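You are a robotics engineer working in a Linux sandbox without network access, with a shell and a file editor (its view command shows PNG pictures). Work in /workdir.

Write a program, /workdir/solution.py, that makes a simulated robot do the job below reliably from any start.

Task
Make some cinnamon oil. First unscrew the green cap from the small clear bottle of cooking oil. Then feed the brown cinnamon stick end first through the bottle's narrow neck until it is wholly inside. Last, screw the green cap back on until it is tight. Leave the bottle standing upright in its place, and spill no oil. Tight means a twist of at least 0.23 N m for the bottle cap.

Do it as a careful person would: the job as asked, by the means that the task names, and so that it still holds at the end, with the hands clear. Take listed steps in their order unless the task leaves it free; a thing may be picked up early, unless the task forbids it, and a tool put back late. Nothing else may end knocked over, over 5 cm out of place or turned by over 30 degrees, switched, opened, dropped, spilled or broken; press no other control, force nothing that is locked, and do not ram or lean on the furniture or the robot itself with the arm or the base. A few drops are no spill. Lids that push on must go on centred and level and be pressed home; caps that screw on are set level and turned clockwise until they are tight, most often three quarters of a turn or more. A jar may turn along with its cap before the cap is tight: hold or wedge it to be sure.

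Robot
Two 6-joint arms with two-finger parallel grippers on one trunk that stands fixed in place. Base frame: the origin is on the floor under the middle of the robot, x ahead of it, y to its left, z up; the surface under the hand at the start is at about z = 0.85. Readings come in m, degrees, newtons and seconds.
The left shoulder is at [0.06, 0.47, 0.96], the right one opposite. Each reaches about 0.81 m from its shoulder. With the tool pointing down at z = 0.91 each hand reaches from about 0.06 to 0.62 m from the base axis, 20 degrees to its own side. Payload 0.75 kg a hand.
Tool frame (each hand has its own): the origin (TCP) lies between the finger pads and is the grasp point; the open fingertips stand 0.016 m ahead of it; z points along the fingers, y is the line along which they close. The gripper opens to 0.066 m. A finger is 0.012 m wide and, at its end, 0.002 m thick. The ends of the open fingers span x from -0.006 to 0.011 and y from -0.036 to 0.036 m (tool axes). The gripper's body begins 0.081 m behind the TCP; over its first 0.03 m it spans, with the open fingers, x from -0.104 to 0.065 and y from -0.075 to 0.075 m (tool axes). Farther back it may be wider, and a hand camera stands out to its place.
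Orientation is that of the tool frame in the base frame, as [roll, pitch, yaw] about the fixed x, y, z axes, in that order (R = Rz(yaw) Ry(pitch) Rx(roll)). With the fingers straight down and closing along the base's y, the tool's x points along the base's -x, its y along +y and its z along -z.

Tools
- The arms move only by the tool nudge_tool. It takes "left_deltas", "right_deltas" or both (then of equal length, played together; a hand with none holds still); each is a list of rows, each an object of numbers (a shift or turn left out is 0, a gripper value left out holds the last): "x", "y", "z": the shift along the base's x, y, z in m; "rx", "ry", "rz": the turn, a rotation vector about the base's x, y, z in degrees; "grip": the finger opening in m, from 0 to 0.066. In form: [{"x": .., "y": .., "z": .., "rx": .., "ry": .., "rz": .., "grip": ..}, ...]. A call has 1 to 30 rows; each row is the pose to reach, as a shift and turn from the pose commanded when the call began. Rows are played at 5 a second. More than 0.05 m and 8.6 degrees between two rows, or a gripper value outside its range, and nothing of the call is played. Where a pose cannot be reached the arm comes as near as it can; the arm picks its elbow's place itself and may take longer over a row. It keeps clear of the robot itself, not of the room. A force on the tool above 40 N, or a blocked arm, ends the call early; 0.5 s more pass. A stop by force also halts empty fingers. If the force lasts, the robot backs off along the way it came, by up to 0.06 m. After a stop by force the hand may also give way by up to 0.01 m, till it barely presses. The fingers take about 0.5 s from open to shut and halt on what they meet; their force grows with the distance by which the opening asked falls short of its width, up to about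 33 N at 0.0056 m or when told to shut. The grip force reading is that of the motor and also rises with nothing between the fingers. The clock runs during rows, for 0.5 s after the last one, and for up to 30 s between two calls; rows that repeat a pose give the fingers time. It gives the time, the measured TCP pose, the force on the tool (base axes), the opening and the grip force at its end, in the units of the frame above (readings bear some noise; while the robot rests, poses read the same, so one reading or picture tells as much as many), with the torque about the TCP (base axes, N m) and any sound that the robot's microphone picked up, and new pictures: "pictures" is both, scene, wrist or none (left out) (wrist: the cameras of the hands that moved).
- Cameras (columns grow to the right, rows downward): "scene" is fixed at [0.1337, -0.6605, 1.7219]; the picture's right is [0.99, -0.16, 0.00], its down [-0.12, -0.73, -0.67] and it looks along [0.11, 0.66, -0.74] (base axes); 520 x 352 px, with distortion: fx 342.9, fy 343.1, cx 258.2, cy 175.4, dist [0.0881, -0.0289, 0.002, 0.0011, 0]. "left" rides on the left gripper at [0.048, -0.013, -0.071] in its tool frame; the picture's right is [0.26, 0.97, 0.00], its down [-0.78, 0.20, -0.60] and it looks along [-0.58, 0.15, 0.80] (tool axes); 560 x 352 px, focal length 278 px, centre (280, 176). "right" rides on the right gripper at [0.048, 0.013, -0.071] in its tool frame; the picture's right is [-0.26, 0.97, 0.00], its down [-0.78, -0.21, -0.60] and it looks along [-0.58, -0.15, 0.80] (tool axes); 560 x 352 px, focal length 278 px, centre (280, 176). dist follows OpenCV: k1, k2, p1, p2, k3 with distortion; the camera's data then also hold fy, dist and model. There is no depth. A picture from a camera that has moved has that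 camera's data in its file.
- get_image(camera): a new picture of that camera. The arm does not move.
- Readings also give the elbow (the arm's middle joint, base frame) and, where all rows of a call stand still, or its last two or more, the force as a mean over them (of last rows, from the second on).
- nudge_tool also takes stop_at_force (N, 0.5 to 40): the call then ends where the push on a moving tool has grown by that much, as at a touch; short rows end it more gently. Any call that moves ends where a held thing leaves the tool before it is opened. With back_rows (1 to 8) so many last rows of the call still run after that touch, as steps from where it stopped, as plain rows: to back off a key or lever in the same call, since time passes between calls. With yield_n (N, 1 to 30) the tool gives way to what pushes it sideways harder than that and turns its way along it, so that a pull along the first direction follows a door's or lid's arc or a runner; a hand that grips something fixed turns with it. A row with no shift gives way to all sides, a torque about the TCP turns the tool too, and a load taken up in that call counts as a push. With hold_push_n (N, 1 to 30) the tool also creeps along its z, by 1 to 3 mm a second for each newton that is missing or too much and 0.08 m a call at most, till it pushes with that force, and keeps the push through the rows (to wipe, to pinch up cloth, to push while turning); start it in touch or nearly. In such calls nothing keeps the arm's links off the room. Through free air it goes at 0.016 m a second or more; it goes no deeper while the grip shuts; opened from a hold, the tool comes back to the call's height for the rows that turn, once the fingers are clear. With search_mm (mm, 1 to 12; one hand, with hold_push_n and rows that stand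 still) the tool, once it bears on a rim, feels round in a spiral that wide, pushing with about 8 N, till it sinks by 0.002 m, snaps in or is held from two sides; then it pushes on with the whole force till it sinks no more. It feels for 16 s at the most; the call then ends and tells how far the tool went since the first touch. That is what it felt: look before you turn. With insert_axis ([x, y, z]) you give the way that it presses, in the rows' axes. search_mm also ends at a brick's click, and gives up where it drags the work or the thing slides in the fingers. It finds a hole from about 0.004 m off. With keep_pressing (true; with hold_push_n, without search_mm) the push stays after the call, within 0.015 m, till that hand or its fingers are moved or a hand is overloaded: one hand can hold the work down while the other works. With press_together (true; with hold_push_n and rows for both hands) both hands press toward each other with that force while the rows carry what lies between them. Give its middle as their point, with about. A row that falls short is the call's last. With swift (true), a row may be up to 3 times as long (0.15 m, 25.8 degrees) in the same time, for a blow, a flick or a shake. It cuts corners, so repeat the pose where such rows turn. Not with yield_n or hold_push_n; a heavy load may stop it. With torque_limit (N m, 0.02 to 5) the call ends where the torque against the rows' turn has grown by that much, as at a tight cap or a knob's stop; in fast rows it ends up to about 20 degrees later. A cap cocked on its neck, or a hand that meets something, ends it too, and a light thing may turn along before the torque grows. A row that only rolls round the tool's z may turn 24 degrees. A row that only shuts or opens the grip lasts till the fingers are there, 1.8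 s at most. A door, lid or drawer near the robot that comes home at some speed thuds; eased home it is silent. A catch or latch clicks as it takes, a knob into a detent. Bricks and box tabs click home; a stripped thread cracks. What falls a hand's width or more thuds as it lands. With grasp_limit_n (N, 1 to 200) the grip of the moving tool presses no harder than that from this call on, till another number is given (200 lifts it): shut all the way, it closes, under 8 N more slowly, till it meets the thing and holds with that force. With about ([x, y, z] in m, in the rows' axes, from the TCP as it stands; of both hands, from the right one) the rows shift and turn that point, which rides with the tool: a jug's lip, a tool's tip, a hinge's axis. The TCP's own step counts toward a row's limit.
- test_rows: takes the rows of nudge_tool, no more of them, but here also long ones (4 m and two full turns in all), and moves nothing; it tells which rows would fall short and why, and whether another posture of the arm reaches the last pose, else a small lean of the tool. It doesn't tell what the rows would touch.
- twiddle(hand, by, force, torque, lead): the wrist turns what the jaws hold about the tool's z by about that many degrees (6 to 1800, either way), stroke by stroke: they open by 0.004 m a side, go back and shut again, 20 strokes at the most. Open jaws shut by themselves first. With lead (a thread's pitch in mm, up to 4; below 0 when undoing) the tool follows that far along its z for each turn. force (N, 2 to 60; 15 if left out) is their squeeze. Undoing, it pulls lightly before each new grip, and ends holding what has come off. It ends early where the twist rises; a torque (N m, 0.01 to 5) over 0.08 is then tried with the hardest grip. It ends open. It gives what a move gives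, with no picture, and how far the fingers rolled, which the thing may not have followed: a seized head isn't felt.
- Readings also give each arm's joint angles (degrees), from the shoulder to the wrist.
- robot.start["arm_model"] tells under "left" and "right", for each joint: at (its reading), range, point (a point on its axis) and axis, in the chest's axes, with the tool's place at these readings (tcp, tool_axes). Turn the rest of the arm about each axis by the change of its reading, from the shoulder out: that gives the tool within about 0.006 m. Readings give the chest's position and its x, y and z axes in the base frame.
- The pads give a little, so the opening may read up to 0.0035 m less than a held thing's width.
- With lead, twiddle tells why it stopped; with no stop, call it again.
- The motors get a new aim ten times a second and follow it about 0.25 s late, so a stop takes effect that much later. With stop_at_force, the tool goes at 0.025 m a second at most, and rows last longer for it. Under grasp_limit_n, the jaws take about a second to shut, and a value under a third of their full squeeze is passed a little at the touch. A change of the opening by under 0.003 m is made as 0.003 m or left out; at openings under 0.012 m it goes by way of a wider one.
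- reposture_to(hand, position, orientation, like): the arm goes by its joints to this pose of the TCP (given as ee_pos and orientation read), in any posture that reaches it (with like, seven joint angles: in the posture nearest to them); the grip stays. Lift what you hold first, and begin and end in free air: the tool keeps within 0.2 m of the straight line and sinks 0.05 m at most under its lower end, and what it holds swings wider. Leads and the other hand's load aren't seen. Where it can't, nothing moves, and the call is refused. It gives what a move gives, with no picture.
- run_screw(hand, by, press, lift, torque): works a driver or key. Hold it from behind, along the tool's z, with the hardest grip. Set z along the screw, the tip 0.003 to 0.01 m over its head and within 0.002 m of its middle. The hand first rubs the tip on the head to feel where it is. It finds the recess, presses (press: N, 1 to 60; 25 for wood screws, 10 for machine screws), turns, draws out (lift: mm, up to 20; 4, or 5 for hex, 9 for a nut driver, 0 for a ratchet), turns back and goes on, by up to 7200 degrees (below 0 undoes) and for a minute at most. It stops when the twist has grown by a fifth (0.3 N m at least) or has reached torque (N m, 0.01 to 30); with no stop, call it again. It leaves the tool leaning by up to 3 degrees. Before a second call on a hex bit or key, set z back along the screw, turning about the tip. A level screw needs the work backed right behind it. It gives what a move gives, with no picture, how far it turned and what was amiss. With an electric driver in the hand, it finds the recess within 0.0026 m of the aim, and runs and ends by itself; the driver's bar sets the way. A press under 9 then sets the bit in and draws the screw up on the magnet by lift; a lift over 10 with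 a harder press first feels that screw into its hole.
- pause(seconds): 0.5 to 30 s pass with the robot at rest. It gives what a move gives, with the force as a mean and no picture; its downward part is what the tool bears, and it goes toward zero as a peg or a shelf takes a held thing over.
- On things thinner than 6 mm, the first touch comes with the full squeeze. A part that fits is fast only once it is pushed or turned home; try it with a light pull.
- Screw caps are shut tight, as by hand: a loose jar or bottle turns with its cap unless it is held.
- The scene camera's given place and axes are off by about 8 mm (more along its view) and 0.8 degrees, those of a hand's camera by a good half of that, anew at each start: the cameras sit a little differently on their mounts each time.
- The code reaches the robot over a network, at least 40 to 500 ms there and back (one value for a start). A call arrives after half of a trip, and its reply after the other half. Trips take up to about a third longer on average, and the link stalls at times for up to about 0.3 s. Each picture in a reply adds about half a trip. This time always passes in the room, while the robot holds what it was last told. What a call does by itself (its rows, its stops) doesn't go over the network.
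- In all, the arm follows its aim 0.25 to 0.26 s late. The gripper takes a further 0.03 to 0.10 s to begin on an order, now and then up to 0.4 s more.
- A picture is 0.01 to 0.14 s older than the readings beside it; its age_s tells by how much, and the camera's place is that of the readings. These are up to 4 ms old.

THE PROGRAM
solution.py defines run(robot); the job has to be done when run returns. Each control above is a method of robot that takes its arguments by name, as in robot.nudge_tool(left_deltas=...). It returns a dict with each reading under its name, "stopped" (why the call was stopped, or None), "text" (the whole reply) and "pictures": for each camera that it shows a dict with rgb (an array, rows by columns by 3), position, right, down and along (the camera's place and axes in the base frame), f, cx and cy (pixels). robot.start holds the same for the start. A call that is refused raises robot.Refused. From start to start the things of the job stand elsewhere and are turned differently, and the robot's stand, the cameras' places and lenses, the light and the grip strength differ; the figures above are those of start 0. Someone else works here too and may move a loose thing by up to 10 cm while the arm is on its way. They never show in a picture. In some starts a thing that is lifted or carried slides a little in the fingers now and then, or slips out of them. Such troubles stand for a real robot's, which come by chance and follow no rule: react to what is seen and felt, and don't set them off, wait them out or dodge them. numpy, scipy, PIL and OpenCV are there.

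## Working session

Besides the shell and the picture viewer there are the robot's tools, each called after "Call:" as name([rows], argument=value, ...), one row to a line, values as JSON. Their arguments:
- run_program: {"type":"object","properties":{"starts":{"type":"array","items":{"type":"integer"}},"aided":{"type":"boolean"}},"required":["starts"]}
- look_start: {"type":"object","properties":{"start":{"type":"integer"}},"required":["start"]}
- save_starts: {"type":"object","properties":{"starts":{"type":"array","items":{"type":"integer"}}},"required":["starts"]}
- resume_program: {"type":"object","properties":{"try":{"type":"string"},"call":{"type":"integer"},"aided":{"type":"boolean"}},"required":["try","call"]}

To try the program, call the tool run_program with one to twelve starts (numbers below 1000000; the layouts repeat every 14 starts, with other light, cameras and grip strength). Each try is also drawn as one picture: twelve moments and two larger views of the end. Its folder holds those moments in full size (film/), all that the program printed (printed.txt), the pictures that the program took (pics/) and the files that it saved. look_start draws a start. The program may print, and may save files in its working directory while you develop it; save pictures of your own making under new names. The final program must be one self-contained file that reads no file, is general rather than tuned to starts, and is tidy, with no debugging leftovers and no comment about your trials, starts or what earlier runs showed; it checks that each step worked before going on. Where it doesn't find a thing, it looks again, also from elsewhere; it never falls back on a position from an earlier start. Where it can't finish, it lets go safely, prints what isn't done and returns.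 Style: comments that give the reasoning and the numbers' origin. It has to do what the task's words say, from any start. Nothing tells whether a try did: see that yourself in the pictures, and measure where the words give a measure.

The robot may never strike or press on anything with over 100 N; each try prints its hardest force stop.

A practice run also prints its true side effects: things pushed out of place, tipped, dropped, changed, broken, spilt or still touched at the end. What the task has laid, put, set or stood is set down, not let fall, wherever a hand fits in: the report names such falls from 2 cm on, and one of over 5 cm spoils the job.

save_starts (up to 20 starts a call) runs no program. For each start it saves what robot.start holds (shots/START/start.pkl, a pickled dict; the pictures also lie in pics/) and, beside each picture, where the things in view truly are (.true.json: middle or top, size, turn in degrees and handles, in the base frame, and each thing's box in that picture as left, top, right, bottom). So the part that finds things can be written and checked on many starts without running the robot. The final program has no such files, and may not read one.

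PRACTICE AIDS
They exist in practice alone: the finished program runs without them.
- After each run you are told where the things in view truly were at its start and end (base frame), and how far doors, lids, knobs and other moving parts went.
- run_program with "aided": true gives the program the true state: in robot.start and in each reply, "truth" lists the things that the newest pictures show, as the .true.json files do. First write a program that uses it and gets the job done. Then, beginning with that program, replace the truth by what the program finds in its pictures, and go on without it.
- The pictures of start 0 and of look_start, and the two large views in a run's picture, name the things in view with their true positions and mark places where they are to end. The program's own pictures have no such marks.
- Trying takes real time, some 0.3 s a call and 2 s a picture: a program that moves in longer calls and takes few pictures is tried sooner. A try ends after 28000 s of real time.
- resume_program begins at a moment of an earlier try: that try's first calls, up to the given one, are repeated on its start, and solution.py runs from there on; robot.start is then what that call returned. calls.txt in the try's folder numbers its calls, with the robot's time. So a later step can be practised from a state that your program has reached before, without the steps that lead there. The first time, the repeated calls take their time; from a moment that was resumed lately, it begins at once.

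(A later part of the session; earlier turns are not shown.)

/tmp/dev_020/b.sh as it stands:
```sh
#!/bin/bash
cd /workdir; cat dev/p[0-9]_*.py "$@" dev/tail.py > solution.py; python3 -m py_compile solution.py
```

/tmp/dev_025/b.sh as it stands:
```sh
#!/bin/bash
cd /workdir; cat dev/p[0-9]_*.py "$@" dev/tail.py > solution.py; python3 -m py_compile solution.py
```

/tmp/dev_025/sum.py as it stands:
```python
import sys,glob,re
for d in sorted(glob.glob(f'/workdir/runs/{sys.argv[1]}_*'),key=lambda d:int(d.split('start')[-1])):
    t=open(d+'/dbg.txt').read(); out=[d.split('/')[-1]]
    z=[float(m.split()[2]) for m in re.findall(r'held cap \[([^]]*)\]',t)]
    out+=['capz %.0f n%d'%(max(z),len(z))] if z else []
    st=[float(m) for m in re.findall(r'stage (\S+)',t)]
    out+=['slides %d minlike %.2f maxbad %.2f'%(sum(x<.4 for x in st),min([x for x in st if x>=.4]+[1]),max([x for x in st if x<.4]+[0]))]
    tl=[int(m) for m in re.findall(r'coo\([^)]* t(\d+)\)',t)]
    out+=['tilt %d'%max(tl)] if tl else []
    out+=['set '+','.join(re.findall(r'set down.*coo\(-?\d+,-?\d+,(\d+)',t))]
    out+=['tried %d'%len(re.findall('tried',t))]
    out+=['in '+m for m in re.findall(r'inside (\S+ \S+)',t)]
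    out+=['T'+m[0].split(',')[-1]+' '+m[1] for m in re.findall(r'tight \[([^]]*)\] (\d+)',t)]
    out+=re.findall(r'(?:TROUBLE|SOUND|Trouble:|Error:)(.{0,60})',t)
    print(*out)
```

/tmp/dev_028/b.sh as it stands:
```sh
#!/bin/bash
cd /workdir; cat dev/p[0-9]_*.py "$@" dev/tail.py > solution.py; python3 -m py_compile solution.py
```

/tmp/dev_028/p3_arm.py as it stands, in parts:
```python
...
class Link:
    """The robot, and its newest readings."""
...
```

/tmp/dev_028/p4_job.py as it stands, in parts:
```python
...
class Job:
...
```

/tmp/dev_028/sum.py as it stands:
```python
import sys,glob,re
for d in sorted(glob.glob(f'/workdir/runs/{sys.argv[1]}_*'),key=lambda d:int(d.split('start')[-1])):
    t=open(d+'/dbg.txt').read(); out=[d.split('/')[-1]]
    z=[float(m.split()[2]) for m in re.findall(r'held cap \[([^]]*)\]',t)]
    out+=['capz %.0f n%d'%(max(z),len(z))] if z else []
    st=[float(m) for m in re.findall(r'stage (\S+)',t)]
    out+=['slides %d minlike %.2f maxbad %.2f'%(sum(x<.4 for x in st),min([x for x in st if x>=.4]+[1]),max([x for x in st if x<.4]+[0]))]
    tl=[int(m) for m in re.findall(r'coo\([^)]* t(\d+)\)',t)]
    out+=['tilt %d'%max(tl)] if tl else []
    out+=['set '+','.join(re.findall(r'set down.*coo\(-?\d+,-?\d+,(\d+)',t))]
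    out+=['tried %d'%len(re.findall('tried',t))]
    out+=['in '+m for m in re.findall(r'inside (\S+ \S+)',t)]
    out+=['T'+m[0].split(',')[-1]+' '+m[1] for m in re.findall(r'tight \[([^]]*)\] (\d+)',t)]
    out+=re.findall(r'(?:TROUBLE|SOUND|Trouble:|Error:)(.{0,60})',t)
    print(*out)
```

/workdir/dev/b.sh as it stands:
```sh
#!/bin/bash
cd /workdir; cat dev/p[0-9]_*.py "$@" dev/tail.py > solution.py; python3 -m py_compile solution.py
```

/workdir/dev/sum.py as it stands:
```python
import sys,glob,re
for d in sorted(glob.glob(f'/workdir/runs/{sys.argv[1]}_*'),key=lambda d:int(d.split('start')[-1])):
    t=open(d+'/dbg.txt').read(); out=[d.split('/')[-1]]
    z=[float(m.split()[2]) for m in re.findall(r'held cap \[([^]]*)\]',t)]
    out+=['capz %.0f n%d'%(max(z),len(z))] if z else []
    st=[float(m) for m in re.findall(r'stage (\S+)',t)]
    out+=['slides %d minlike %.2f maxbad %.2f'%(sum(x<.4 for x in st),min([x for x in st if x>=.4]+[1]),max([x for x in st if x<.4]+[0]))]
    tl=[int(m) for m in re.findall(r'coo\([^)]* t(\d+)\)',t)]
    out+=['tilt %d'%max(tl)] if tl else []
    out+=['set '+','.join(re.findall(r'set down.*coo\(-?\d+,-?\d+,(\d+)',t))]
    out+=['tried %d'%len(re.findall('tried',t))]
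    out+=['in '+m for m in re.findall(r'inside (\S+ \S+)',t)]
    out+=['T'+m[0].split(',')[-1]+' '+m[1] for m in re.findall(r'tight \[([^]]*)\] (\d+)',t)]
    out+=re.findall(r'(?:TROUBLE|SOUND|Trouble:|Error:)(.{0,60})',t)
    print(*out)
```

```bash
cd /workdir && python3 dev/sum.py 029; echo; sed -n '/===== screw_on/,$p' runs/029_start38/dbg.txt | grep -v "go fine" | cut -c1-190 | head -120
```

```text
029_start35 capz 8 n4 slides 3 minlike 0.78 maxbad 0.15 tilt 2 set 939,940,939,940,939 tried 1 in 0.28 0.0 T 0.56 266
029_start38 capz 5 n31 slides 0 minlike 0.84 maxbad 0.00 tilt 1 set 939,939 tried 4 in 0.21 0.0 T 0.44 274  the cap does not go over the neck coo(332,120,939 y180 t0) 
029_start39 capz 8 n5 slides 0 minlike 0.81 maxbad 0.00 tilt 1 set 939,939 tried 1 in 0.24 0.0 T 0.85 273
029_start40 capz 6 n8 slides 2 minlike 0.70 maxbad 0.07 tilt 3 set 939,940,939,939 tried 2 in 0.24 0.0 T 0.54 270
029_start41 capz 6 n10 slides 0 minlike 0.81 maxbad 0.00 tilt 1 set 939,939 tried 1 in 0.28 0.0 T 0.64 273  the cap is not seen in the left hand coo(351,112,939 y161 t
029_start42 capz 7 n4 slides 0 minlike 0.78 maxbad 0.00 tilt 0 set 939,939 tried 1 in 0.29 0.0 T 0.58 274
029_start43 capz 6 n11 slides 0 minlike 0.58 maxbad 0.00 tilt 1 set 939,939 tried 2 in 0.31 0.0 T 0.57 270
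029_start44 capz 6 n5 slides 1 minlike 0.83 maxbad 0.27 tilt 1 set 940,939,939 tried 1 in 0.31 0.0 T 0.63 274
029_start45 capz 8 n4 slides 0 minlike 0.81 maxbad 0.00 tilt 1 set 939,939 tried 1 in 0.35 0.0 T 0.54 266
029_start46 capz 7 n4 slides 0 minlike 1.00 maxbad 0.00 tilt 1 set  tried 1 in 0.21 0.0 T 0.61 274
029_start47 capz 7 n5 slides 0 minlike 0.81 maxbad 0.00 tilt 1 set 939,939 tried 1 in 0.0 0.0 in 0.32 0.0 T 0.73 273  stopped in row 4 (right hand): the held thing left the tool
029_start48 capz 6 n4 slides 0 minlike 0.67 maxbad 0.00 tilt 1 set 939,939 tried 1 in 0.31 0.0 T 0.74 273

[261 245s] ===== screw_on call 124
[264 246s] ring [0.3299 0.1248 1.0116] 0.94
[264 246s] before bottle [ 329.9  124.8 1011.6] moved 0.1 coo(332,120,939 y180 t0) cin(328,117,944 y50 t83) bot(310,215,1124 y40 t51)
[264 246s] go left [ 50.  19.  59.   3. 105. 168.] 1 room 0.027
[268 250s] held cap [0.6 0.4 5. ] [ 2.3 -0.9] 0.9
[268 250s] ring [0.3294 0.1212 1.0115] 0.93
[268 250s] gap [-1.1  3.3 46.8] coo(332,120,939 y180 t0) cin(328,117,944 y50 t83) bot(332,123,1083 y156 t1)
[273 254s] held cap [0.5 0.4 5. ] [ 1.4 -1. ] 0.84
[273 254s] ring [0.3293 0.1217 1.0115] 0.64
[273 254s] gap [ 1.1 -2.   8.6] coo(332,120,939 y180 t0) cin(328,117,944 y50 t83) bot(334,118,1045 y156 t1)
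[278 257s] held cap [0.5 0.5 5.1] [ 1.8 -1.5] 0.85
[278 257s] ring [0.3294 0.1216 1.0115] 0.55
[278 257s] gap [-0.5 -1.2  1.9] coo(332,120,939 y180 t0) cin(328,117,944 y50 t83) bot(332,119,1038 y157 t1)
[283 260s] held cap [0.6 0.4 5.2] [ 3.2 -0.8] 0.9
[283 260s] ring [0.3291 0.1215 1.0115] 0.68
[283 260s] gap [1.2 2.5 4.8] coo(332,120,939 y180 t0) cin(328,117,944 y50 t83) bot(334,122,1041 y157 t1)
[288 263s] held cap [0.5 0.4 5.2] [ 2.6 -1. ] 0.81
[288 263s] ring [0.329  0.1216 1.0115] 0.64
[288 263s] gap [0.4 1.  5.4] coo(332,120,939 y180 t0) cin(328,117,944 y50 t83) bot(333,121,1042 y157 t1)
[293 266s] held cap [0.5 0.5 5.1] [ 2.2 -1.2] 0.83
[293 266s] ring [0.3292 0.1215 1.0115] 0.6
[293 266s] gap [-0.  -0.7  3.7] coo(332,120,939 y180 t0) cin(328,117,944 y50 t83) bot(332,119,1040 y156 t1)
[298 269s] held cap [0.5 0.4 5.1] [ 2.4 -0.9] 0.83
[298 269s] ring [0.329  0.1216 1.0115] 0.6
[298 269s] gap [ 0.8 -0.6  4. ] coo(332,120,939 y180 t0) cin(328,117,944 y50 t83) bot(333,119,1040 y157 t1)
[303 272s] held cap [0.5 0.4 5.1] [ 2. -1.] 0.85
[303 272s] ring [0.3292 0.1217 1.0115] 0.64
[303 272s] gap [-0.2 -0.1  4.1] coo(332,120,939 y180 t0) cin(328,117,944 y50 t83) bot(332,120,1040 y156 t1)
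[308 275s] held cap [0.5 0.4 5.1] [ 1.2 -1.1] 0.81
[308 275s] tried [-1.  -1.7 -1.3] 1.0348164431895552 coo(332,119,939 y180 t0) cin(329,116,944 y48 t80) bot(331,118,1035 y156 t1)
[313 279s] held cap [0.6 0.4 5.1] [ 2.2 -1.2] 0.88
[313 279s] ring [0.3289 0.1214 1.0115] 0.66
[313 279s] gap [-1.  -2.   6.8] coo(332,120,939 y180 t0) cin(329,117,942 y44 t80) bot(331,118,1043 y157 t1)
[318 282s] held cap [0.6 0.4 5.1] [ 2.7 -1.2] 0.85
[318 282s] ring [0.3288 0.1215 1.0115] 0.73
[318 282s] gap [-1.7 -0.3  4.5] coo(332,120,939 y180 t0) cin(329,117,942 y44 t80) bot(331,119,1041 y156 t1)
[323 285s] held cap [0.5 0.4 5.1] [ 2.9 -1.2] 0.84
[323 285s] ring [0.3291 0.1216 1.0115] 0.68
[323 285s] gap [0.  0.8 5.5] coo(332,120,939 y180 t0) cin(329,117,942 y44 t80) bot(333,120,1042 y157 t1)
[328 288s] held cap [0.6 0.5 5.1] [ 2.2 -1.3] 0.88
[328 288s] ring [0.3291 0.1215 1.0115] 0.69
[328 288s] gap [-0.6 -1.   5.3] coo(332,120,939 y180 t0) cin(329,117,942 y44 t80) bot(332,119,1041 y156 t1)
[333 291s] held cap [0.6 0.4 5. ] [ 2.2 -0.9] 0.86
[333 291s] ring [0.3289 0.1216 1.0115] 0.66
[333 291s] gap [-1.3 -0.1  1.6] coo(332,120,939 y180 t0) cin(329,117,942 y44 t80) bot(331,120,1038 y156 t1)
[338 294s] held cap [0.5 0.4 5.1] [ 1.9 -0.9] 0.85
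[338 294s] ring [0.329  0.1216 1.0115] 0.64
[338 294s] gap [-1.1  0.4  2.6] coo(332,120,939 y180 t0) cin(329,117,942 y44 t80) bot(331,120,1039 y156 t1)
[343 296s] held cap [0.5 0.4 5.1] [ 2.8 -1.1] 0.83
[343 296s] ring [0.3289 0.1214 1.0115] 0.68
[343 296s] gap [-0.1  0.8  4.2] coo(332,120,939 y180 t0) cin(329,117,942 y44 t80) bot(332,120,1041 y156 t1)
[348 299s] held cap [0.6 0.5 5.2] [ 3.  -1.6] 0.91
[348 299s] ring [0.3292 0.1215 1.0115] 0.6
[348 299s] gap [-0.4 -0.3  3.2] coo(332,120,939 y180 t0) cin(329,117,942 y44 t80) bot(332,119,1040 y156 t1)
[353 303s] held cap [0.6 0.5 5.1] [ 1.9 -1.4] 0.82
[353 303s] tried [ 0.4 -1.4 -0.2] 1.7989266710105423 coo(332,120,939 y180 t0) cin(329,117,942 y44 t80) bot(333,119,1036 y156 t1)
[358 306s] held cap [0.6 0.4 5.1] [ 2.  -1.1] 0.86
[358 306s] ring [0.3291 0.1217 1.0115] 0.68
[358 306s] gap [ 0.3 -1.6  9. ] coo(332,120,939 y180 t0) cin(329,117,942 y44 t80) bot(333,118,1045 y156 t1)
[363 309s] held cap [0.5 0.4 5.1] [ 1.9 -0.7] 0.86
[363 309s] ring [0.329  0.1215 1.0115] 0.64
[363 309s] gap [ 0.5 -0.7  6.4] coo(332,120,939 y180 t0) cin(329,117,942 y44 t80) bot(333,119,1043 y156 t1)
[368 312s] held cap [0.5 0.4 5.1] [ 2.  -0.7] 0.89
[368 312s] ring [0.329  0.1217 1.0115] 0.68
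[368 312s] gap [-1.3  1.4  2.1] coo(332,120,939 y180 t0) cin(329,117,942 y44 t80) bot(331,121,1038 y156 t1)
[373 315s] held cap [0.5 0.5 5.2] [ 2.5 -1.6] 0.91
[373 315s] ring [0.3287 0.1215 1.0115] 0.6
[373 315s] gap [-0.9  0.7  3.3] coo(332,120,939 y180 t0) cin(329,117,942 y44 t80) bot(331,121,1040 y156 t1)
[378 318s] held cap [0.5 0.5 5.1] [ 2.2 -1.2] 0.88
[378 318s] ring [0.329  0.1215 1.0115] 0.64
[378 318s] gap [-0.3 -0.3  4.7] coo(332,120,939 y180 t0) cin(329,117,942 y44 t80) bot(332,120,1041 y156 t1)
[383 322s] held cap [0.6 0.5 5.2] [ 2.9 -1.8] 0.78
[383 322s] tried [ 1.2 -2.  -0.3] 2.729526559041101 coo(332,119,939 y180 t0) cin(329,117,942 y43 t81) bot(334,118,1036 y156 t1)
[388 325s] held cap [0.6 0.4 5. ] [ 1.9 -1.2] 0.83
[388 325s] ring [0.3291 0.1216 1.0115] 0.68
[388 325s] gap [ 1.3 -2.4 10.1] coo(332,120,939 y180 t0) cin(329,117,942 y43 t81) bot(334,117,1046 y156 t1)
[393 328s] held cap [0.6 0.5 5.1] [ 2.  -1.3] 0.86
[393 328s] ring [0.329  0.1216 1.0115] 0.64
[393 328s] gap [ 0.3 -1.5  5.9] coo(332,120,939 y180 t0) cin(329,117,942 y43 t81) bot(333,118,1042 y156 t1)
[398 331s] held cap [0.5 0.4 5.2] [ 2.7 -0.6] 0.82
[398 331s] ring [0.3293 0.1216 1.0115] 0.57
[398 331s] gap [0.7 0.2 2.8] coo(332,120,939 y180 t0) cin(329,117,942 y43 t81) bot(333,120,1039 y156 t1)
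[400 332s] TROUBLE the cap does not go over the neck coo(332,120,939 y180 t0) cin(329,117,942 y43 t81) bot(332,119,1042 y156 t1)
[409 339s] ring [0.3298 0.1243 1.0112] 0.93
[409 339s] before bottle [ 329.8  124.3 1011.2] moved 2.8 coo(332,120,939 y180 t0) cin(329,117,942 y43 t81) bot(332,119,1043 y156 t1)
[409 339s] go left [ 50.  19.  59.   3. 105. 168.] 1 room -0.003
[413 341s] held cap [0.6 0.4 5.1] [ 2.8 -0.9] 0.86
[413 341s] ring [0.3293 0.1213 1.0115] 0.91
[413 341s] gap [-0.2  3.1 46.7] coo(332,120,939 y180 t0) cin(329,117,942 y43 t81) bot(332,122,1083 y156 t1)
[418 345s] held cap [0.6 0.5 5.2] [ 2.9 -1.8] 0.84
[418 345s] ring [0.3293 0.1214 1.0115] 0.64
[418 345s] gap [ 1.6 -2.2  7.6] coo(332,120,939 y180 t0) cin(329,117,942 y43 t81) bot(334,117,1044 y157 t1)
[423 348s] held cap [0.5 0.5 5.2] [ 2.9 -1.3] 0.82
[423 348s] ring [0.3293 0.1215 1.0115] 0.57
[423 348s] gap [ 0.6 -0.1  2.4] coo(332,120,939 y180 t0) cin(329,117,942 y43 t81) bot(333,119,1039 y157 t1)
[428 351s] held cap [0.6 0.4 5.1] [ 2.5 -1.2] 0.8
[428 351s] tried [-0.4  0.3 -4.8] 2.711441783144355 coo(332,120,939 y180 t0) cin(329,117,942 y43 t81) bot(332,120,1032 y156 t1)
[430 354s] seated [-1.   0.8 -9.7] coo(330,120,939 y180 t1) cin(332,122,896 y34 t80) bot(332,120,1027 y156 t1)
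[437 359s] before bottle [ 325.8  121.4 1022.5] moved 3.6 coo(329,120,939 y180 t0) cin(331,122,896 y36 t79) bot(329,120,1027 y156 t0)
[443 366s] bottle grip 0.0508 33.0 coo(330,120,939 y180 t0) cin(332,122,896 y36 t80) bot(330,120,1027 y156 t0)
[443 366s] go left [ 50.  18.  66.   3. 100. -12.] 2 room 0.014
[457 379s] cap in fingers [-0.4  1.1  5.7] 0.88
[462 385s] cap in fingers [-0.  -0.4  6.4] 0.92
[467 388s] cap in fingers [-0.5  1.   6.3] 0.95
[469 390s] cap grip 0.0305 32.9 [-0.2  0.3  6. ] coo(329,120,939 y180 t0) cin(331,122,896 y36 t80) bot(330,119,1027 y156 t0)
[519 431s] tight [0.06, 0.03, 0.23, 0.29, 0.39, 0.44, 0.52, 0.51, 0.44] 274 0.07500000000000001 0.03 coo(329,119,939 y180 t0) cin(332,121,896 y38 t79) bot(329,120,1024 y-115 t0)
[523 435s] ===== return_bottle call 238
[523 435s] go left [  0. -19.  91.  -0. 109.   0.] 1 room 0.020
[533 445s] before bottle [ 326.7  121.8 1021.3] moved 1.0 coo(329,119,939 y180 t0) cin(332,121,896 y37 t79) bot(329,119,1023 y-114 t0)
[537 451s] bottle grip 0.0508 32.8 coo(331,119,939 y179 t0) cin(332,121,896 y37 t80) bot(331,118,1024 y-115 t0)
[547 456s] stage 0.86 [326.1 121.8 951.3] coo(330,118,955 y180 t0) cin(332,121,912 y37 t80) bot(331,118,1040 y-114 t0)
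[552 460s] stage 0.84 [325.7  87.4 947.2] coo(329,84,951 y178 t1) cin(331,86,908 y36 t79) bot(330,84,1036 y-116 t1)
[557 463s] stage 0.85 [323.   56.7 949.9] coo(326,53,954 y177 t0) cin(328,56,911 y35 t80) bot(327,53,1039 y-117 t0)
[562 467s] stage 0.86 [323.5  24.9 950.8] coo(327,22,955 y176 t0) cin(328,24,912 y34 t80) bot(327,21,1039 y-118 t0)
[574 478s] set down [323.2  26.2 935.1] 0.0508 coo(326,23,939 y176 t1) cin(328,25,896 y33 t80) bot(326,22,1024 y-118 t1)
[587 489s] before bottle [ 324.4   26.4 1021.4] moved 1.2 coo(326,24,939 y176 t0) cin(329,26,896 y34 t80) bot(326,24,1023 y-118 t0)
[587 489s] go right [ -0. -19.  91.  -0. 109.   0.] 2 room 0.025
```

```bash
cd /workdir && sed -n '/===== screw_on/,$p' runs/029_start41/dbg.txt | grep -v "go fine" | cut -c1-190 | head -50
```

```text
[277 226s] ===== screw_on call 132
[280 227s] ring [0.332  0.1214 1.0119] 0.93
[280 227s] before bottle [ 332.   121.4 1011.9] moved 0.1 coo(351,112,939 y161 t0) cin(354,115,942 y50 t109) bot(329,203,1125 y26 t51)
[280 227s] go left [ 49.  23.  52.   2. 107. 168.] 1 room 0.027
[284 231s] held cap [-0.1  0.5  5.9] [ 2.1 -0.3] 0.9
[284 231s] ring [0.3333 0.1204 1.0115] 0.9
[284 231s] gap [-2.3  0.4 45.9] coo(351,112,939 y161 t0) cin(354,115,942 y50 t109) bot(350,113,1081 y138 t0)
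[289 234s] held cap [-0.1  0.5  6. ] [ 2.2 -0.8] 0.85
[289 234s] ring [0.3323 0.12   1.0115] 0.64
[289 234s] gap [0.5 0.  8. ] coo(351,112,939 y161 t0) cin(354,115,942 y50 t109) bot(352,112,1044 y138 t1)
[294 237s] held cap [-0.1  0.4  5.9] [ 2.7 -0.8] 0.81
[294 237s] ring [0.3325 0.1197 1.0115] 0.43
[294 237s] gap [ 0.9 -0.8  3.1] coo(351,112,939 y161 t0) cin(354,115,942 y50 t109) bot(352,111,1039 y138 t1)
[299 240s] held cap [-0.2  0.5  6.1] [ 3.4 -0.6] 0.81
[299 240s] ring [0.3323 0.12   1.0115] 0.5
[299 240s] gap [0.3 0.1 4.4] coo(351,112,939 y161 t0) cin(354,115,942 y50 t109) bot(352,112,1040 y138 t1)
[304 243s] TROUBLE the cap is not seen in the left hand coo(351,112,939 y161 t0) cin(354,115,943 y50 t109) bot(352,112,1029 y138 t1)
[307 244s] ring [0.3326 0.1211 1.0115] 0.77
[307 244s] before bottle [ 332.6  121.1 1011.5] moved 1.1 coo(351,112,939 y161 t0) cin(354,115,943 y50 t109) bot(352,112,1029 y138 t1)
[307 244s] go left [ 49.  24.  52.   2. 107. 168.] 1 room -0.003
[311 246s] held cap [-0.2  0.5  5.9] [1.3 0.4] 0.88
[311 246s] ring [0.3331 0.1204 1.0115] 0.89
[311 246s] gap [-0.1  0.7 44.8] coo(351,112,939 y161 t0) cin(354,115,942 y50 t109) bot(352,113,1080 y138 t1)
[316 249s] held cap [-0.1  0.5  6.1] [ 3.8 -1. ] 0.81
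[316 249s] ring [0.3325 0.1201 1.0115] 0.5
[316 249s] gap [ 1.3 -0.9  7.7] coo(351,112,939 y161 t0) cin(354,115,942 y50 t109) bot(353,111,1043 y138 t1)
[321 252s] held cap [-0.2  0.5  6. ] [ 2.1 -0.6] 0.85
[321 252s] ring [0.3321 0.1196 1.0115] 0.5
[321 252s] gap [ 0.5 -0.6  4. ] coo(351,112,939 y161 t0) cin(354,115,942 y50 t109) bot(352,111,1040 y138 t1)
[326 254s] held cap [-0.2  0.5  6.1] [ 2.4 -0.6] 0.83
[326 254s] ring [0.3322 0.1202 1.0115] 0.53
[326 254s] gap [-0.5  0.6  5.1] coo(351,112,939 y161 t0) cin(354,115,942 y50 t109) bot(351,113,1041 y138 t1)
[331 257s] held cap [-0.1  0.4  6. ] [ 3.4 -0.4] 0.78
[331 257s] ring [0.3322 0.1197 1.0115] 0.46
[331 257s] gap [-0.  -0.3  4.6] coo(351,112,939 y161 t0) cin(354,115,942 y50 t109) bot(351,112,1040 y138 t1)
[336 260s] held cap [-0.2  0.5  6.1] [ 3.7 -1.6] 0.78
[336 260s] tried [ 0.7 -0.2 -3.2] 3.931207455433869 coo(351,112,939 y161 t0) cin(354,115,943 y50 t109) bot(352,112,1033 y138 t1)
[338 262s] seated [ 0.2 -0.5 -9.1] coo(351,111,939 y161 t1) cin(353,105,896 y49 t110) bot(352,111,1027 y138 t1)
[347 268s] before bottle [ 329.9  117.5 1024.4] moved 3.3 coo(350,111,939 y161 t0) cin(353,105,896 y48 t110) bot(350,111,1027 y138 t0)
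[353 275s] bottle grip 0.0505 32.7 coo(351,110,939 y161 t0) cin(353,105,896 y45 t110) bot(351,110,1027 y138 t0)
[353 275s] go left [ 50.  22.  59.   2. 101. -12.] 2 room 0.015
[365 285s] cap in fingers [-0.5  1.3  5.5] 0.73
[370 291s] cap in fingers [0.1 0.  6.1] 0.9
[372 293s] cap grip 0.0301 33.2 [-0.2  0.6  6. ] coo(351,110,939 y161 t0) cin(354,104,896 y44 t110) bot(351,109,1027 y138 t0)
[422 330s] tight [0.04, 0.09, 0.25, 0.34, 0.35, 0.44, 0.48, 0.48, 0.64] 273 0.07500000000000001 0.0298 coo(351,110,939 y160 t0) cin(353,104,896 y43 t110) bot(350,110,1024 y-134 t0)
[426 334s] ===== return_bottle call 200
[426 334s] go left [  0. -19.  91.  -0. 109.   0.] 1 room 0.021
[438 345s] before bottle [ 332.3  119.4 1025.3] moved 3.0 coo(351,109,939 y160 t0) cin(353,104,896 y44 t110) bot(351,109,1023 y-133 t0)
[446 353s] bottle grip 0.0496 33.2 coo(352,108,939 y160 t0) cin(355,103,896 y42 t110) bot(352,109,1024 y-133 t0)
[456 358s] stage 0.88 [331.4 119.7 950.7] coo(352,109,955 y160 t0) cin(354,104,912 y41 t110) bot(352,109,1039 y-133 t0)
```

```bash
cd /workdir && sed -n '/===== screw_on/,$p' runs/029_start38/dbg.txt | grep -E "go fine|gap|tried" | cut -c1-150 | head -60
```

```text
[268 250s] gap [-1.1  3.3 46.8] coo(332,120,939 y180 t0) cin(328,117,944 y50 t83) bot(332,123,1083 y156 t1)
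[270 253s] go fine left [ 1.  -1.4 -3.5] 0.3 [-0.  -0.7  7.7  0.5 -7.3  0.5] [ 0.08  0.45 -0.01 -0.13 -0.26 -0.06]
[273 254s] gap [ 1.1 -2.   8.6] coo(332,120,939 y180 t0) cin(328,117,944 y50 t83) bot(334,118,1045 y156 t1)
[275 256s] go fine left [-0.3 -1.2 -1.6] 0.2 [-0.1 -0.7  1.9  0.1 -1.3  0. ] [ 0.06  0.19  0.02  0.16 -0.16  0.17]
[278 257s] gap [-0.5 -1.2  1.9] coo(332,120,939 y180 t0) cin(328,117,944 y50 t83) bot(332,119,1038 y157 t1)
[280 259s] go fine left [0.7 2.1 0.8] 0.2 [-0.1 -0.1 -0.2 -0.1  0.4 -0.2] [-0.17 -0.16  0.09 -0.17  0.18 -0.09]
[283 260s] gap [1.2 2.5 4.8] coo(332,120,939 y180 t0) cin(328,117,944 y50 t83) bot(334,122,1041 y157 t1)
[285 262s] go fine left [0.4 1.1 1.2] 0.1 [ 0.2  0.2 -0.1  0.2 -0.2  0.1] [-0.14 -0.16  0.01  0.02  0.09 -0.05]
[288 263s] gap [0.4 1.  5.4] coo(332,120,939 y180 t0) cin(328,117,944 y50 t83) bot(333,121,1042 y157 t1)
[290 265s] go fine left [-0.2 -0.3 -0.3] 0.1 [ 0.1  0.2  0.  -0.  -0.1  0. ] [ 0.02  0.05 -0.02  0.06  0.    0.13]
[293 266s] gap [-0.  -0.7  3.7] coo(332,120,939 y180 t0) cin(328,117,944 y50 t83) bot(332,119,1040 y156 t1)
[295 268s] go fine left [ 0.6 -0.4 -0. ] 0.2 [-0.1 -0.  -0.  -0.   0.2 -0.1] [-0.03 -0.    0.01  0.03 -0.21  0.05]
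[298 269s] gap [ 0.8 -0.6  4. ] coo(332,120,939 y180 t0) cin(328,117,944 y50 t83) bot(333,119,1040 y157 t1)
[300 271s] go fine left [-0.1  0.1  0. ] 0.2 [ 0.  -0.   0.  -0.   0.2 -0. ] [-0.02 -0.   -0.01  0.04  0.05 -0.24]
[303 272s] gap [-0.2 -0.1  4.1] coo(332,120,939 y180 t0) cin(328,117,944 y50 t83) bot(332,120,1040 y156 t1)
[305 274s] go fine left [-1.3 -1.3  3.9] 0.7 [-0.  -0.1  1.9 -0.  -1.8  0.2] [ 0.25 -0.49 -0.01 -0.02 -0.24  0.31]
[308 275s] tried [-1.  -1.7 -1.3] 1.0348164431895552 coo(332,119,939 y180 t0) cin(329,116,944 y48 t80) bot(331,118,1035 y156 t1)
[310 278s] go fine left [-1.2  0.  -1.5] 0.1 [-0.   0.1 -1.9 -0.   1.8 -0. ] [ 0.11 -0.1   0.44 -0.   -0.23  0.2 ]
[313 279s] gap [-1.  -2.   6.8] coo(332,120,939 y180 t0) cin(329,117,942 y44 t80) bot(331,118,1043 y157 t1)
[315 281s] go fine left [-1.5 -0.6  0.3] 0.4 [-0.3  0.6 -0.4 -0.   0.8 -0.4] [ 0.14 -0.21  0.25  0.13 -0.17 -0.17]
[318 282s] gap [-1.7 -0.3  4.5] coo(332,120,939 y180 t0) cin(329,117,942 y44 t80) bot(331,119,1041 y156 t1)
[320 284s] go fine left [1.  0.8 1.5] 0.2 [-0.1  0.2 -0.2 -0.1  0.   0.2] [-0.21  0.09 -0.42  0.1   0.41 -0.08]
[323 285s] gap [0.  0.8 5.5] coo(332,120,939 y180 t0) cin(329,117,942 y44 t80) bot(333,120,1042 y157 t1)
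[325 287s] go fine left [ 0.3 -0.6  1.1] 0.2 [ 0.1 -0.1  0.4 -0.1 -0.5 -0. ] [ 0.03  0.   -0.21 -0.03 -0.    0.04]
[328 288s] gap [-0.6 -1.   5.3] coo(332,120,939 y180 t0) cin(329,117,942 y44 t80) bot(332,119,1041 y156 t1)
[330 290s] go fine left [-1.5 -0.1 -2.6] 0.3 [-0.1 -0.   0.3  0.  -0.2 -0.1] [ 0.18  0.01  0.48 -0.06 -0.19  0.16]
[333 291s] gap [-1.3 -0.1  1.6] coo(332,120,939 y180 t0) cin(329,117,942 y44 t80) bot(331,120,1038 y156 t1)
[335 293s] go fine left [-1.   0.4 -1.5] 0.3 [-0.2 -0.1 -0.4  0.1  0.1 -0.1] [0.06 0.02 0.26 0.01 0.04 0.05]
[338 294s] gap [-1.1  0.4  2.6] coo(332,120,939 y180 t0) cin(329,117,942 y44 t80) bot(331,120,1039 y156 t1)
[340 296s] go fine left [-0.2  0.7  0. ] 0.2 [-0.1 -0.  -0.2 -0.  -0.1 -0.1] [ 0.02 -0.02  0.03 -0.11  0.16 -0.02]
[343 296s] gap [-0.1  0.8  4.2] coo(332,120,939 y180 t0) cin(329,117,942 y44 t80) bot(332,120,1041 y156 t1)
[345 298s] go fine left [ 0.  -0.  -0.9] 0.2 [ 0.   0.  -0.   0.1 -0.1  0. ] [ 0.    0.14 -0.03 -0.01  0.08 -0.03]
[348 299s] gap [-0.4 -0.3  3.2] coo(332,120,939 y180 t0) cin(329,117,942 y44 t80) bot(332,119,1040 y156 t1)
[350 302s] go fine left [ 0.1 -1.   4.6] 0.7 [-0.1 -0.2  1.8  0.  -1.8  0. ] [ 0.05 -0.3  -0.42  0.03  0.03  0.16]
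[353 303s] tried [ 0.4 -1.4 -0.2] 1.7989266710105423 coo(332,120,939 y180 t0) cin(329,117,942 y44 t80) bot(333,119,1036 y156 t1)
[355 305s] go fine left [-0.2 -0.   0.8] 0.1 [-0.   0.1 -1.7  0.   1.6  0. ] [-0.02  0.02 -0.18  0.1   0.19 -0.01]
[358 306s] gap [ 0.3 -1.6  9. ] coo(332,120,939 y180 t0) cin(329,117,942 y44 t80) bot(333,118,1045 y156 t1)
[360 308s] go fine left [ 0.1 -0.5  2.4] 0.3 [-0.   0.2  0.7 -0.1 -0.2 -0.1] [ 0.02 -0.12 -0.28  0.03  0.08  0.04]
[363 309s] gap [ 0.5 -0.7  6.4] coo(332,120,939 y180 t0) cin(329,117,942 y44 t80) bot(333,119,1043 y156 t1)
[365 311s] go fine left [-1.2  1.6 -2.1] 0.4 [-0.   0.2  0.2 -0.   0.1 -0. ] [-0.01 -0.16  0.65  0.   -0.08  0.  ]
[368 312s] gap [-1.3  1.4  2.1] coo(332,120,939 y180 t0) cin(329,117,942 y44 t80) bot(331,121,1038 y156 t1)
[370 314s] go fine left [-1.   0.6 -0.9] 0.2 [-0.   0.2 -0.6 -0.   0.1 -0. ] [ 0.03 -0.15  0.4   0.04 -0.1   0.04]
[373 315s] gap [-0.9  0.7  3.3] coo(332,120,939 y180 t0) cin(329,117,942 y44 t80) bot(331,121,1040 y156 t1)
[375 317s] go fine left [-0.1 -0.2  0.5] 0.1 [-0.   0.1 -0.4 -0.   0.1 -0. ] [ 0.02 -0.02 -0.07  0.02  0.03  0.02]
[378 318s] gap [-0.3 -0.3  4.7] coo(332,120,939 y180 t0) cin(329,117,942 y44 t80) bot(332,120,1041 y156 t1)
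[380 320s] go fine left [ 1.2 -1.8  4.6] 0.8 [-0.  -0.   1.9 -0.  -1.8 -0. ] [ 0.02 -0.08 -0.76  0.03  0.07  0.03]
[383 322s] tried [ 1.2 -2.  -0.3] 2.729526559041101 coo(332,119,939 y180 t0) cin(329,117,942 y43 t81) bot(334,118,1036 y156 t1)
[385 324s] go fine left [-0.  -0.1  1.5] 0.1 [-0.   0.1 -1.7  0.   1.6  0. ] [-0.01  0.03 -0.32  0.05  0.28  0.  ]
[388 325s] gap [ 1.3 -2.4 10.1] coo(332,120,939 y180 t0) cin(329,117,942 y43 t81) bot(334,117,1046 y156 t1)
[390 327s] go fine left [ 0.5 -1.6  1.9] 0.6 [-0.   0.   1.1 -0.1 -0.3 -0. ] [ 0.05 -0.06 -0.26  0.07 -0.24  0.04]
[393 328s] gap [ 0.3 -1.5  5.9] coo(332,120,939 y180 t0) cin(329,117,942 y43 t81) bot(333,118,1042 y156 t1)
[395 330s] go fine left [ 1.1 -0.1 -1.2] 0.2 [-0.1  0.1  0.2 -0.1  0.2 -0.1] [-0.12  0.27 -0.16  0.03  0.05 -0.13]
[398 331s] gap [0.7 0.2 2.8] coo(332,120,939 y180 t0) cin(329,117,942 y43 t81) bot(333,120,1039 y156 t1)
[400 332s] go fine left [-0.8 -0.1  1.6] 0.2 [ 0.1 -0.2  0.   0.   0.   0.1] [ 0.08 -0.21  0.02  0.02  0.01  0.01]
[402 334s] go fine right [ 0.4  1.6 -1. ] 0.2 [-0.1 -0.2  1.1  0.1 -1.  -0. ] [ 0.04  0.24 -0.41  0.06  0.38 -0.11]
[404 336s] go fine right [-1.  -1.1 -0.3] 0.2 [-0.  -0.2  0.4 -0.1 -0.4  0.1] [-0.01 -0.09  0.35 -0.25 -0.34  0.13]
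[406 338s] go fine right [ 0.2 -0.  -1. ] 0.4 [ 0.   0.1 -0.4  0.2  0.3 -0.1] [ 0.12  0.   -0.04  0.58  0.36 -0.35]
[413 341s] gap [-0.2  3.1 46.7] coo(332,120,939 y180 t0) cin(329,117,942 y43 t81) bot(332,122,1083 y156 t1)
[415 344s] go fine left [ 1.4 -1.7 -4.4] 0.3 [ 0.2 -0.9  8.1  0.1 -7.5  0.3] [ 0.01  0.63 -0.1  -0.03 -0.27  0.12]
[418 345s] gap [ 1.6 -2.2  7.6] coo(332,120,939 y180 t0) cin(329,117,942 y43 t81) bot(334,117,1044 y157 t1)
```

```bash
cd /workdir && cat > dev/x6.py <<'E'

def _blind(v):
    v.rgb=np.full_like(v.rgb,120); return v
_sc=Link.scene
Link.scene=lambda s:_blind(_sc(s))
_ji=Job.__init__
def _j(s,r):
    _ji(s,r); _blind(s.first_scene)
Job.__init__=_j
E
dev/b.sh dev/x6.py
```

```text
(no output)
```

Call:
run_program(starts=[49,50,52,54,55,57,61], aided=true)

```text
start 49: the program ran to its end; ended at 436 s after 219 calls; force stops 0; side effects: none; picture: runs/030_start49/film.png
truly, at the start (base frame, m): cooking oil bottle middle [0.37, -0.008, 0.939], turned -98.0 degrees; cinnamon stick middle [0.464, -0.282, 0.856], turned -11.0 degrees; bottle cap middle [0.37, -0.008, 1.023], turned -98.0 degrees; saucepan lid middle [0.5, 0.667, 0.965], turned 90.0 degrees; saucepan middle [0.5, 0.75, 0.899], turned 90.0 degrees; dahlia middle [0.66, 0.338, 0.952], turned -1.0 degrees; bud vase middle [0.633, 0.35, 0.917], turned 0.0 degrees
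truly, at the end (base frame, m): cooking oil bottle middle [0.373, -0.009, 0.939], turned -99.0 degrees; bottle cap middle [0.373, -0.009, 1.024], turned -33.0 degrees; saucepan lid middle [0.5, 0.667, 0.965], turned 90.0 degrees; saucepan middle [0.5, 0.75, 0.899], turned 90.0 degrees; dahlia middle [0.66, 0.338, 0.952], turned -1.0 degrees; bud vase middle [0.633, 0.35, 0.917], turned 0.0 degrees
Done: the stick is in the oil, the cap is tight and the bottle stands in its place.

start 50: the program ran to its end; ended at 436 s after 219 calls; force stops 0; side effects: none; picture: runs/030_start50/film.png
truly, at the start (base frame, m): cooking oil bottle middle [0.423, 0.092, 0.939], turned -46.0 degrees; cinnamon stick middle [0.326, -0.064, 0.856], turned 37.0 degrees; saucepan lid middle [0.5, 0.667, 0.965], turned 90.0 degrees; teaspoon middle [0.54, -0.59, 0.857], turned 90.0 degrees; saucepan middle [0.5, 0.75, 0.899], turned 90.0 degrees; bottle cap middle [0.423, 0.092, 1.023], turned -46.0 degrees; dahlia middle [0.66, 0.338, 0.952], turned -1.0 degrees; bud vase middle [0.633, 0.35, 0.917], turned 0.0 degrees
truly, at the end (base frame, m): cooking oil bottle middle [0.425, 0.092, 0.939], turned -40.0 degrees; teaspoon middle [0.54, -0.59, 0.857], turned 90.0 degrees; bottle cap middle [0.425, 0.092, 1.023], turned 24.0 degrees
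Done: the stick is in the oil, the cap is tight and the bottle stands in its place.

start 52: the program ran to its end; ended at 456 s after 229 calls; force stops 0; side effects: none; picture: runs/030_start52/film.png
truly, at the start (base frame, m): cooking oil bottle middle [0.324, 0.022, 0.939], turned 177.0 degrees; cinnamon stick middle [0.255, -0.14, 0.856], turned -81.0 degrees; saucepan lid middle [0.5, 0.717, 0.965], turned 90.0 degrees; teaspoon middle [0.54, -0.54, 0.857], turned 90.0 degrees; bottle cap middle [0.517, 0.18, 0.961], turned 0.0 degrees; dahlia middle [0.66, 0.388, 0.952], turned -1.0 degrees; saucepan middle [0.5, 0.8, 0.899], turned 90.0 degrees; bud vase middle [0.633, 0.4, 0.917], turned 0.0 degrees; chilli sauce bottle middle [0.517, 0.18, 0.908], turned 0.0 degrees
truly, at the end (base frame, m): cooking oil bottle middle [0.325, 0.024, 0.939], turned 177.0 degrees; saucepan lid middle [0.5, 0.717, 0.965], turned 90.0 degrees; teaspoon middle [0.54, -0.54, 0.857], turned 90.0 degrees; bottle cap middle [0.517, 0.18, 0.961], turned 0.0 degrees; dahlia middle [0.66, 0.388, 0.952], turned -1.0 degrees; saucepan middle [0.5, 0.8, 0.899], turned 90.0 degrees; bud vase middle [0.633, 0.4, 0.917], turned 0.0 degrees
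Done: the stick is in the oil, the cap is tight and the bottle stands in its place.

start 54: the program ran to its end; ended at 549 s after 324 calls; force stops 0; side effects: none; picture: runs/030_start54/film.png
truly, at the start (base frame, m): cooking oil bottle middle [0.524, 0.078, 0.939], turned -79.0 degrees; cinnamon stick middle [0.35, -0.227, 0.856], turned 55.0 degrees; saucepan lid middle [0.5, 0.717, 0.965], turned 90.0 degrees; teaspoon middle [0.54, -0.54, 0.857], turned 90.0 degrees; dahlia middle [0.66, 0.388, 0.952], turned -1.0 degrees; saucepan middle [0.5, 0.8, 0.899], turned 90.0 degrees; bud vase middle [0.633, 0.4, 0.917], turned 0.0 degrees
truly, at the end (base frame, m): cooking oil bottle middle [0.523, 0.077, 0.939], turned -80.0 degrees; teaspoon middle [0.54, -0.54, 0.857], turned 90.0 degrees; dahlia middle [0.66, 0.388, 0.952], turned -1.0 degrees; saucepan middle [0.5, 0.8, 0.899], turned 90.0 degrees; bud vase middle [0.633, 0.4, 0.917], turned 0.0 degrees
Done: the stick is in the oil, the cap is tight and the bottle stands in its place.

start 55: the program ran to its end; ended at 383 s after 225 calls; force stops 0; side effects: none; picture: runs/030_start55/film.png
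truly, at the start (base frame, m): cooking oil bottle middle [0.444, 0.06, 0.939], turned 152.0 degrees; cinnamon stick middle [0.418, -0.16, 0.856], turned 31.0 degrees; saucepan lid middle [0.5, 0.717, 0.965], turned 90.0 degrees; teaspoon middle [0.54, -0.54, 0.857], turned 90.0 degrees; dahlia middle [0.66, 0.388, 0.952], turned -1.0 degrees; saucepan middle [0.5, 0.8, 0.899], turned 90.0 degrees; bud vase middle [0.633, 0.4, 0.917], turned 0.0 degrees
truly, at the end (base frame, m): cooking oil bottle middle [0.444, 0.059, 0.939], turned 150.0 degrees; teaspoon middle [0.54, -0.54, 0.857], turned 90.0 degrees; dahlia middle [0.66, 0.388, 0.952], turned -1.0 degrees; saucepan middle [0.5, 0.8, 0.899], turned 90.0 degrees; bud vase middle [0.633, 0.4, 0.917], turned 0.0 degrees
Done: the stick is in the oil, the cap is tight and the bottle stands in its place.

start 57: the program ran to its end; ended at 467 s after 275 calls; force stops 0; side effects: none; picture: runs/030_start57/film.png
truly, at the start (base frame, m): cooking oil bottle middle [0.497, 0.099, 0.939], turned 145.0 degrees; cinnamon stick middle [0.477, -0.046, 0.856], turned 45.0 degrees; saucepan lid middle [0.5, 0.617, 0.965], turned 90.0 degrees; saucepan middle [0.5, 0.7, 0.899], turned 90.0 degrees; teaspoon middle [0.54, -0.64, 0.857], turned 90.0 degrees; bottle cap middle [0.497, 0.099, 1.023], turned 145.0 degrees; dahlia middle [0.66, 0.288, 0.952], turned -1.0 degrees
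truly, at the end (base frame, m): cooking oil bottle middle [0.499, 0.099, 0.939], turned 147.0 degrees; saucepan lid middle [0.5, 0.617, 0.965], turned 90.0 degrees; saucepan middle [0.5, 0.7, 0.899], turned 90.0 degrees; teaspoon middle [0.54, -0.64, 0.857], turned 90.0 degrees; bottle cap middle [0.499, 0.099, 1.023], turned -143.0 degrees
Setback in putting the cinnamon stick in: stopped (right hand): the held thing left the tool; the commanded pose is now the measured one.
Done: the stick is in the oil, the cap is tight and the bottle stands in its place.

start 61: the program ran to its end; ended at 492 s after 244 calls; force stops 0; side effects: none; picture: runs/030_start61/film.png
truly, at the start (base frame, m): cooking oil bottle middle [0.412, 0.045, 0.939], turned 116.0 degrees; cinnamon stick middle [0.524, -0.243, 0.856], turned 115.0 degrees; saucepan lid middle [0.55, 0.517, 0.965], turned 90.0 degrees; saucepan middle [0.55, 0.6, 0.899], turned 90.0 degrees
truly, at the end (base frame, m): cooking oil bottle middle [0.414, 0.043, 0.939], turned 117.0 degrees; saucepan lid middle [0.55, 0.517, 0.965], turned 90.0 degrees; saucepan middle [0.55, 0.6, 0.899], turned 90.0 degrees
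Setback in putting the cinnamon stick in: stopped in row 3 (right hand): the held thing left the tool; the commanded pose is now the measured one.
Done: the stick is in the oil, the cap is tight and the bottle stands in its place.
```

```bash
cd /workdir && python3 dev/sum.py 030; for s in 49 50 52 54 55 57 61; do echo == $s; grep -E "guess|no cap|TROUBLE|SOUND" runs/030_start$s/dbg.txt | cut -c1-160; done
```

```text
030_start49 capz 7 n5 slides 0 minlike 0.83 maxbad 0.00 tilt 1 set 939,939 tried 1 in 0.32 0.0 T 0.54 268
030_start50 capz 8 n5 slides 1 minlike 0.85 maxbad 0.20 tilt 1 set 939,939 tried 1 in 0.27 0.0 T 0.68 271
030_start52 capz 6 n6 slides 0 minlike 0.77 maxbad 0.00 tilt 1 set 939,939 tried 1 in 0.19 0.0 T 0.63 274
030_start54 capz 6 n12 slides 0 minlike 0.85 maxbad 0.00 tilt 1 set 939,939 tried 2 in 0.28 0.0 T 0.77 273
030_start55 capz 5 n7 slides 0 minlike 0.81 maxbad 0.00 tilt 1 set 939,939 tried 2 in 0.28 0.0 T 0.57 274
030_start57 capz 8 n5 slides 3 minlike 0.79 maxbad 0.15 tilt 2 set 940,940,939,940 tried 1 in 0.0 0.0 in 0.28 0.0 T 0.73 273  stopped (right hand): the held thing left the tool; the com
030_start61 capz 8 n7 slides 0 minlike 0.72 maxbad 0.00 tilt 1 set 939,939 tried 1 in 0.0 0.0 in 0.35 0.0 T 0.63 274  stopped in row 3 (right hand): the held thing left the tool
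== 49
[13 11s] guess [410.   77.3 994.3]
[17 14s] no cap
[17 14s] guess [409.9  77.1 994.4]
[21 17s] no cap
[26 20s] guess [ 358.4   -6.1 1010.4]
[201 191s] stick guess [ 460.8 -293.2  855.5]
== 50
[23 18s] guess [464.7 117.4 979.1]
[188 182s] stick guess [331.7 -71.4 855.5]
== 52
[13 12s] guess [444.7 239.9 918.9]
[17 15s] no cap
[17 15s] guess [442.7 235.7 920.7]
[21 18s] no cap
[26 22s] guess [ 341.3   25.1 1017.9]
[209 201s] stick guess [ 255.1 -136.7  855.5]
== 54
[13 9s] guess [ 520.2  106.  1005.6]
[119 92s] guess [ 338.6  151.4 1009.2]
[157 123s] guess [ 344.6  155.5 1013.2]
[195 155s] guess [ 341.   155.6 1013.4]
[324 268s] stick guess [ 352.3 -225.2  855.5]
[586 472s] guess [ 340.4  153.4 1012.6]
== 55
[13 8s] guess [ 442.7   86.6 1032.8]
[197 162s] stick guess [ 396.5 -154.9  855.5]
== 57
[13 8s] guess [ 516.1  109.  1027.2]
[271 219s] stick guess [467.4 -45.5 855.5]
[296 242s] TROUBLE stopped (right hand): the held thing left the tool; the commanded pose is now the measured one coo(341,117,939 y160 t0) cin(396,-141,856 y48 
[311 255s] stick guess [ 382.9 -141.7  855.5]
== 61
[13 11s] guess [ 428.8   65.9 1034.7]
[193 189s] stick guess [ 518.5 -248.1  855.5]
[219 215s] TROUBLE stopped in row 3 (right hand): the held thing left the tool; the commanded pose is now the measured one coo(328,124,939 y127 t0) cin(525,-242
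[242 241s] stick guess [ 520.5 -248.1  855.5]
```

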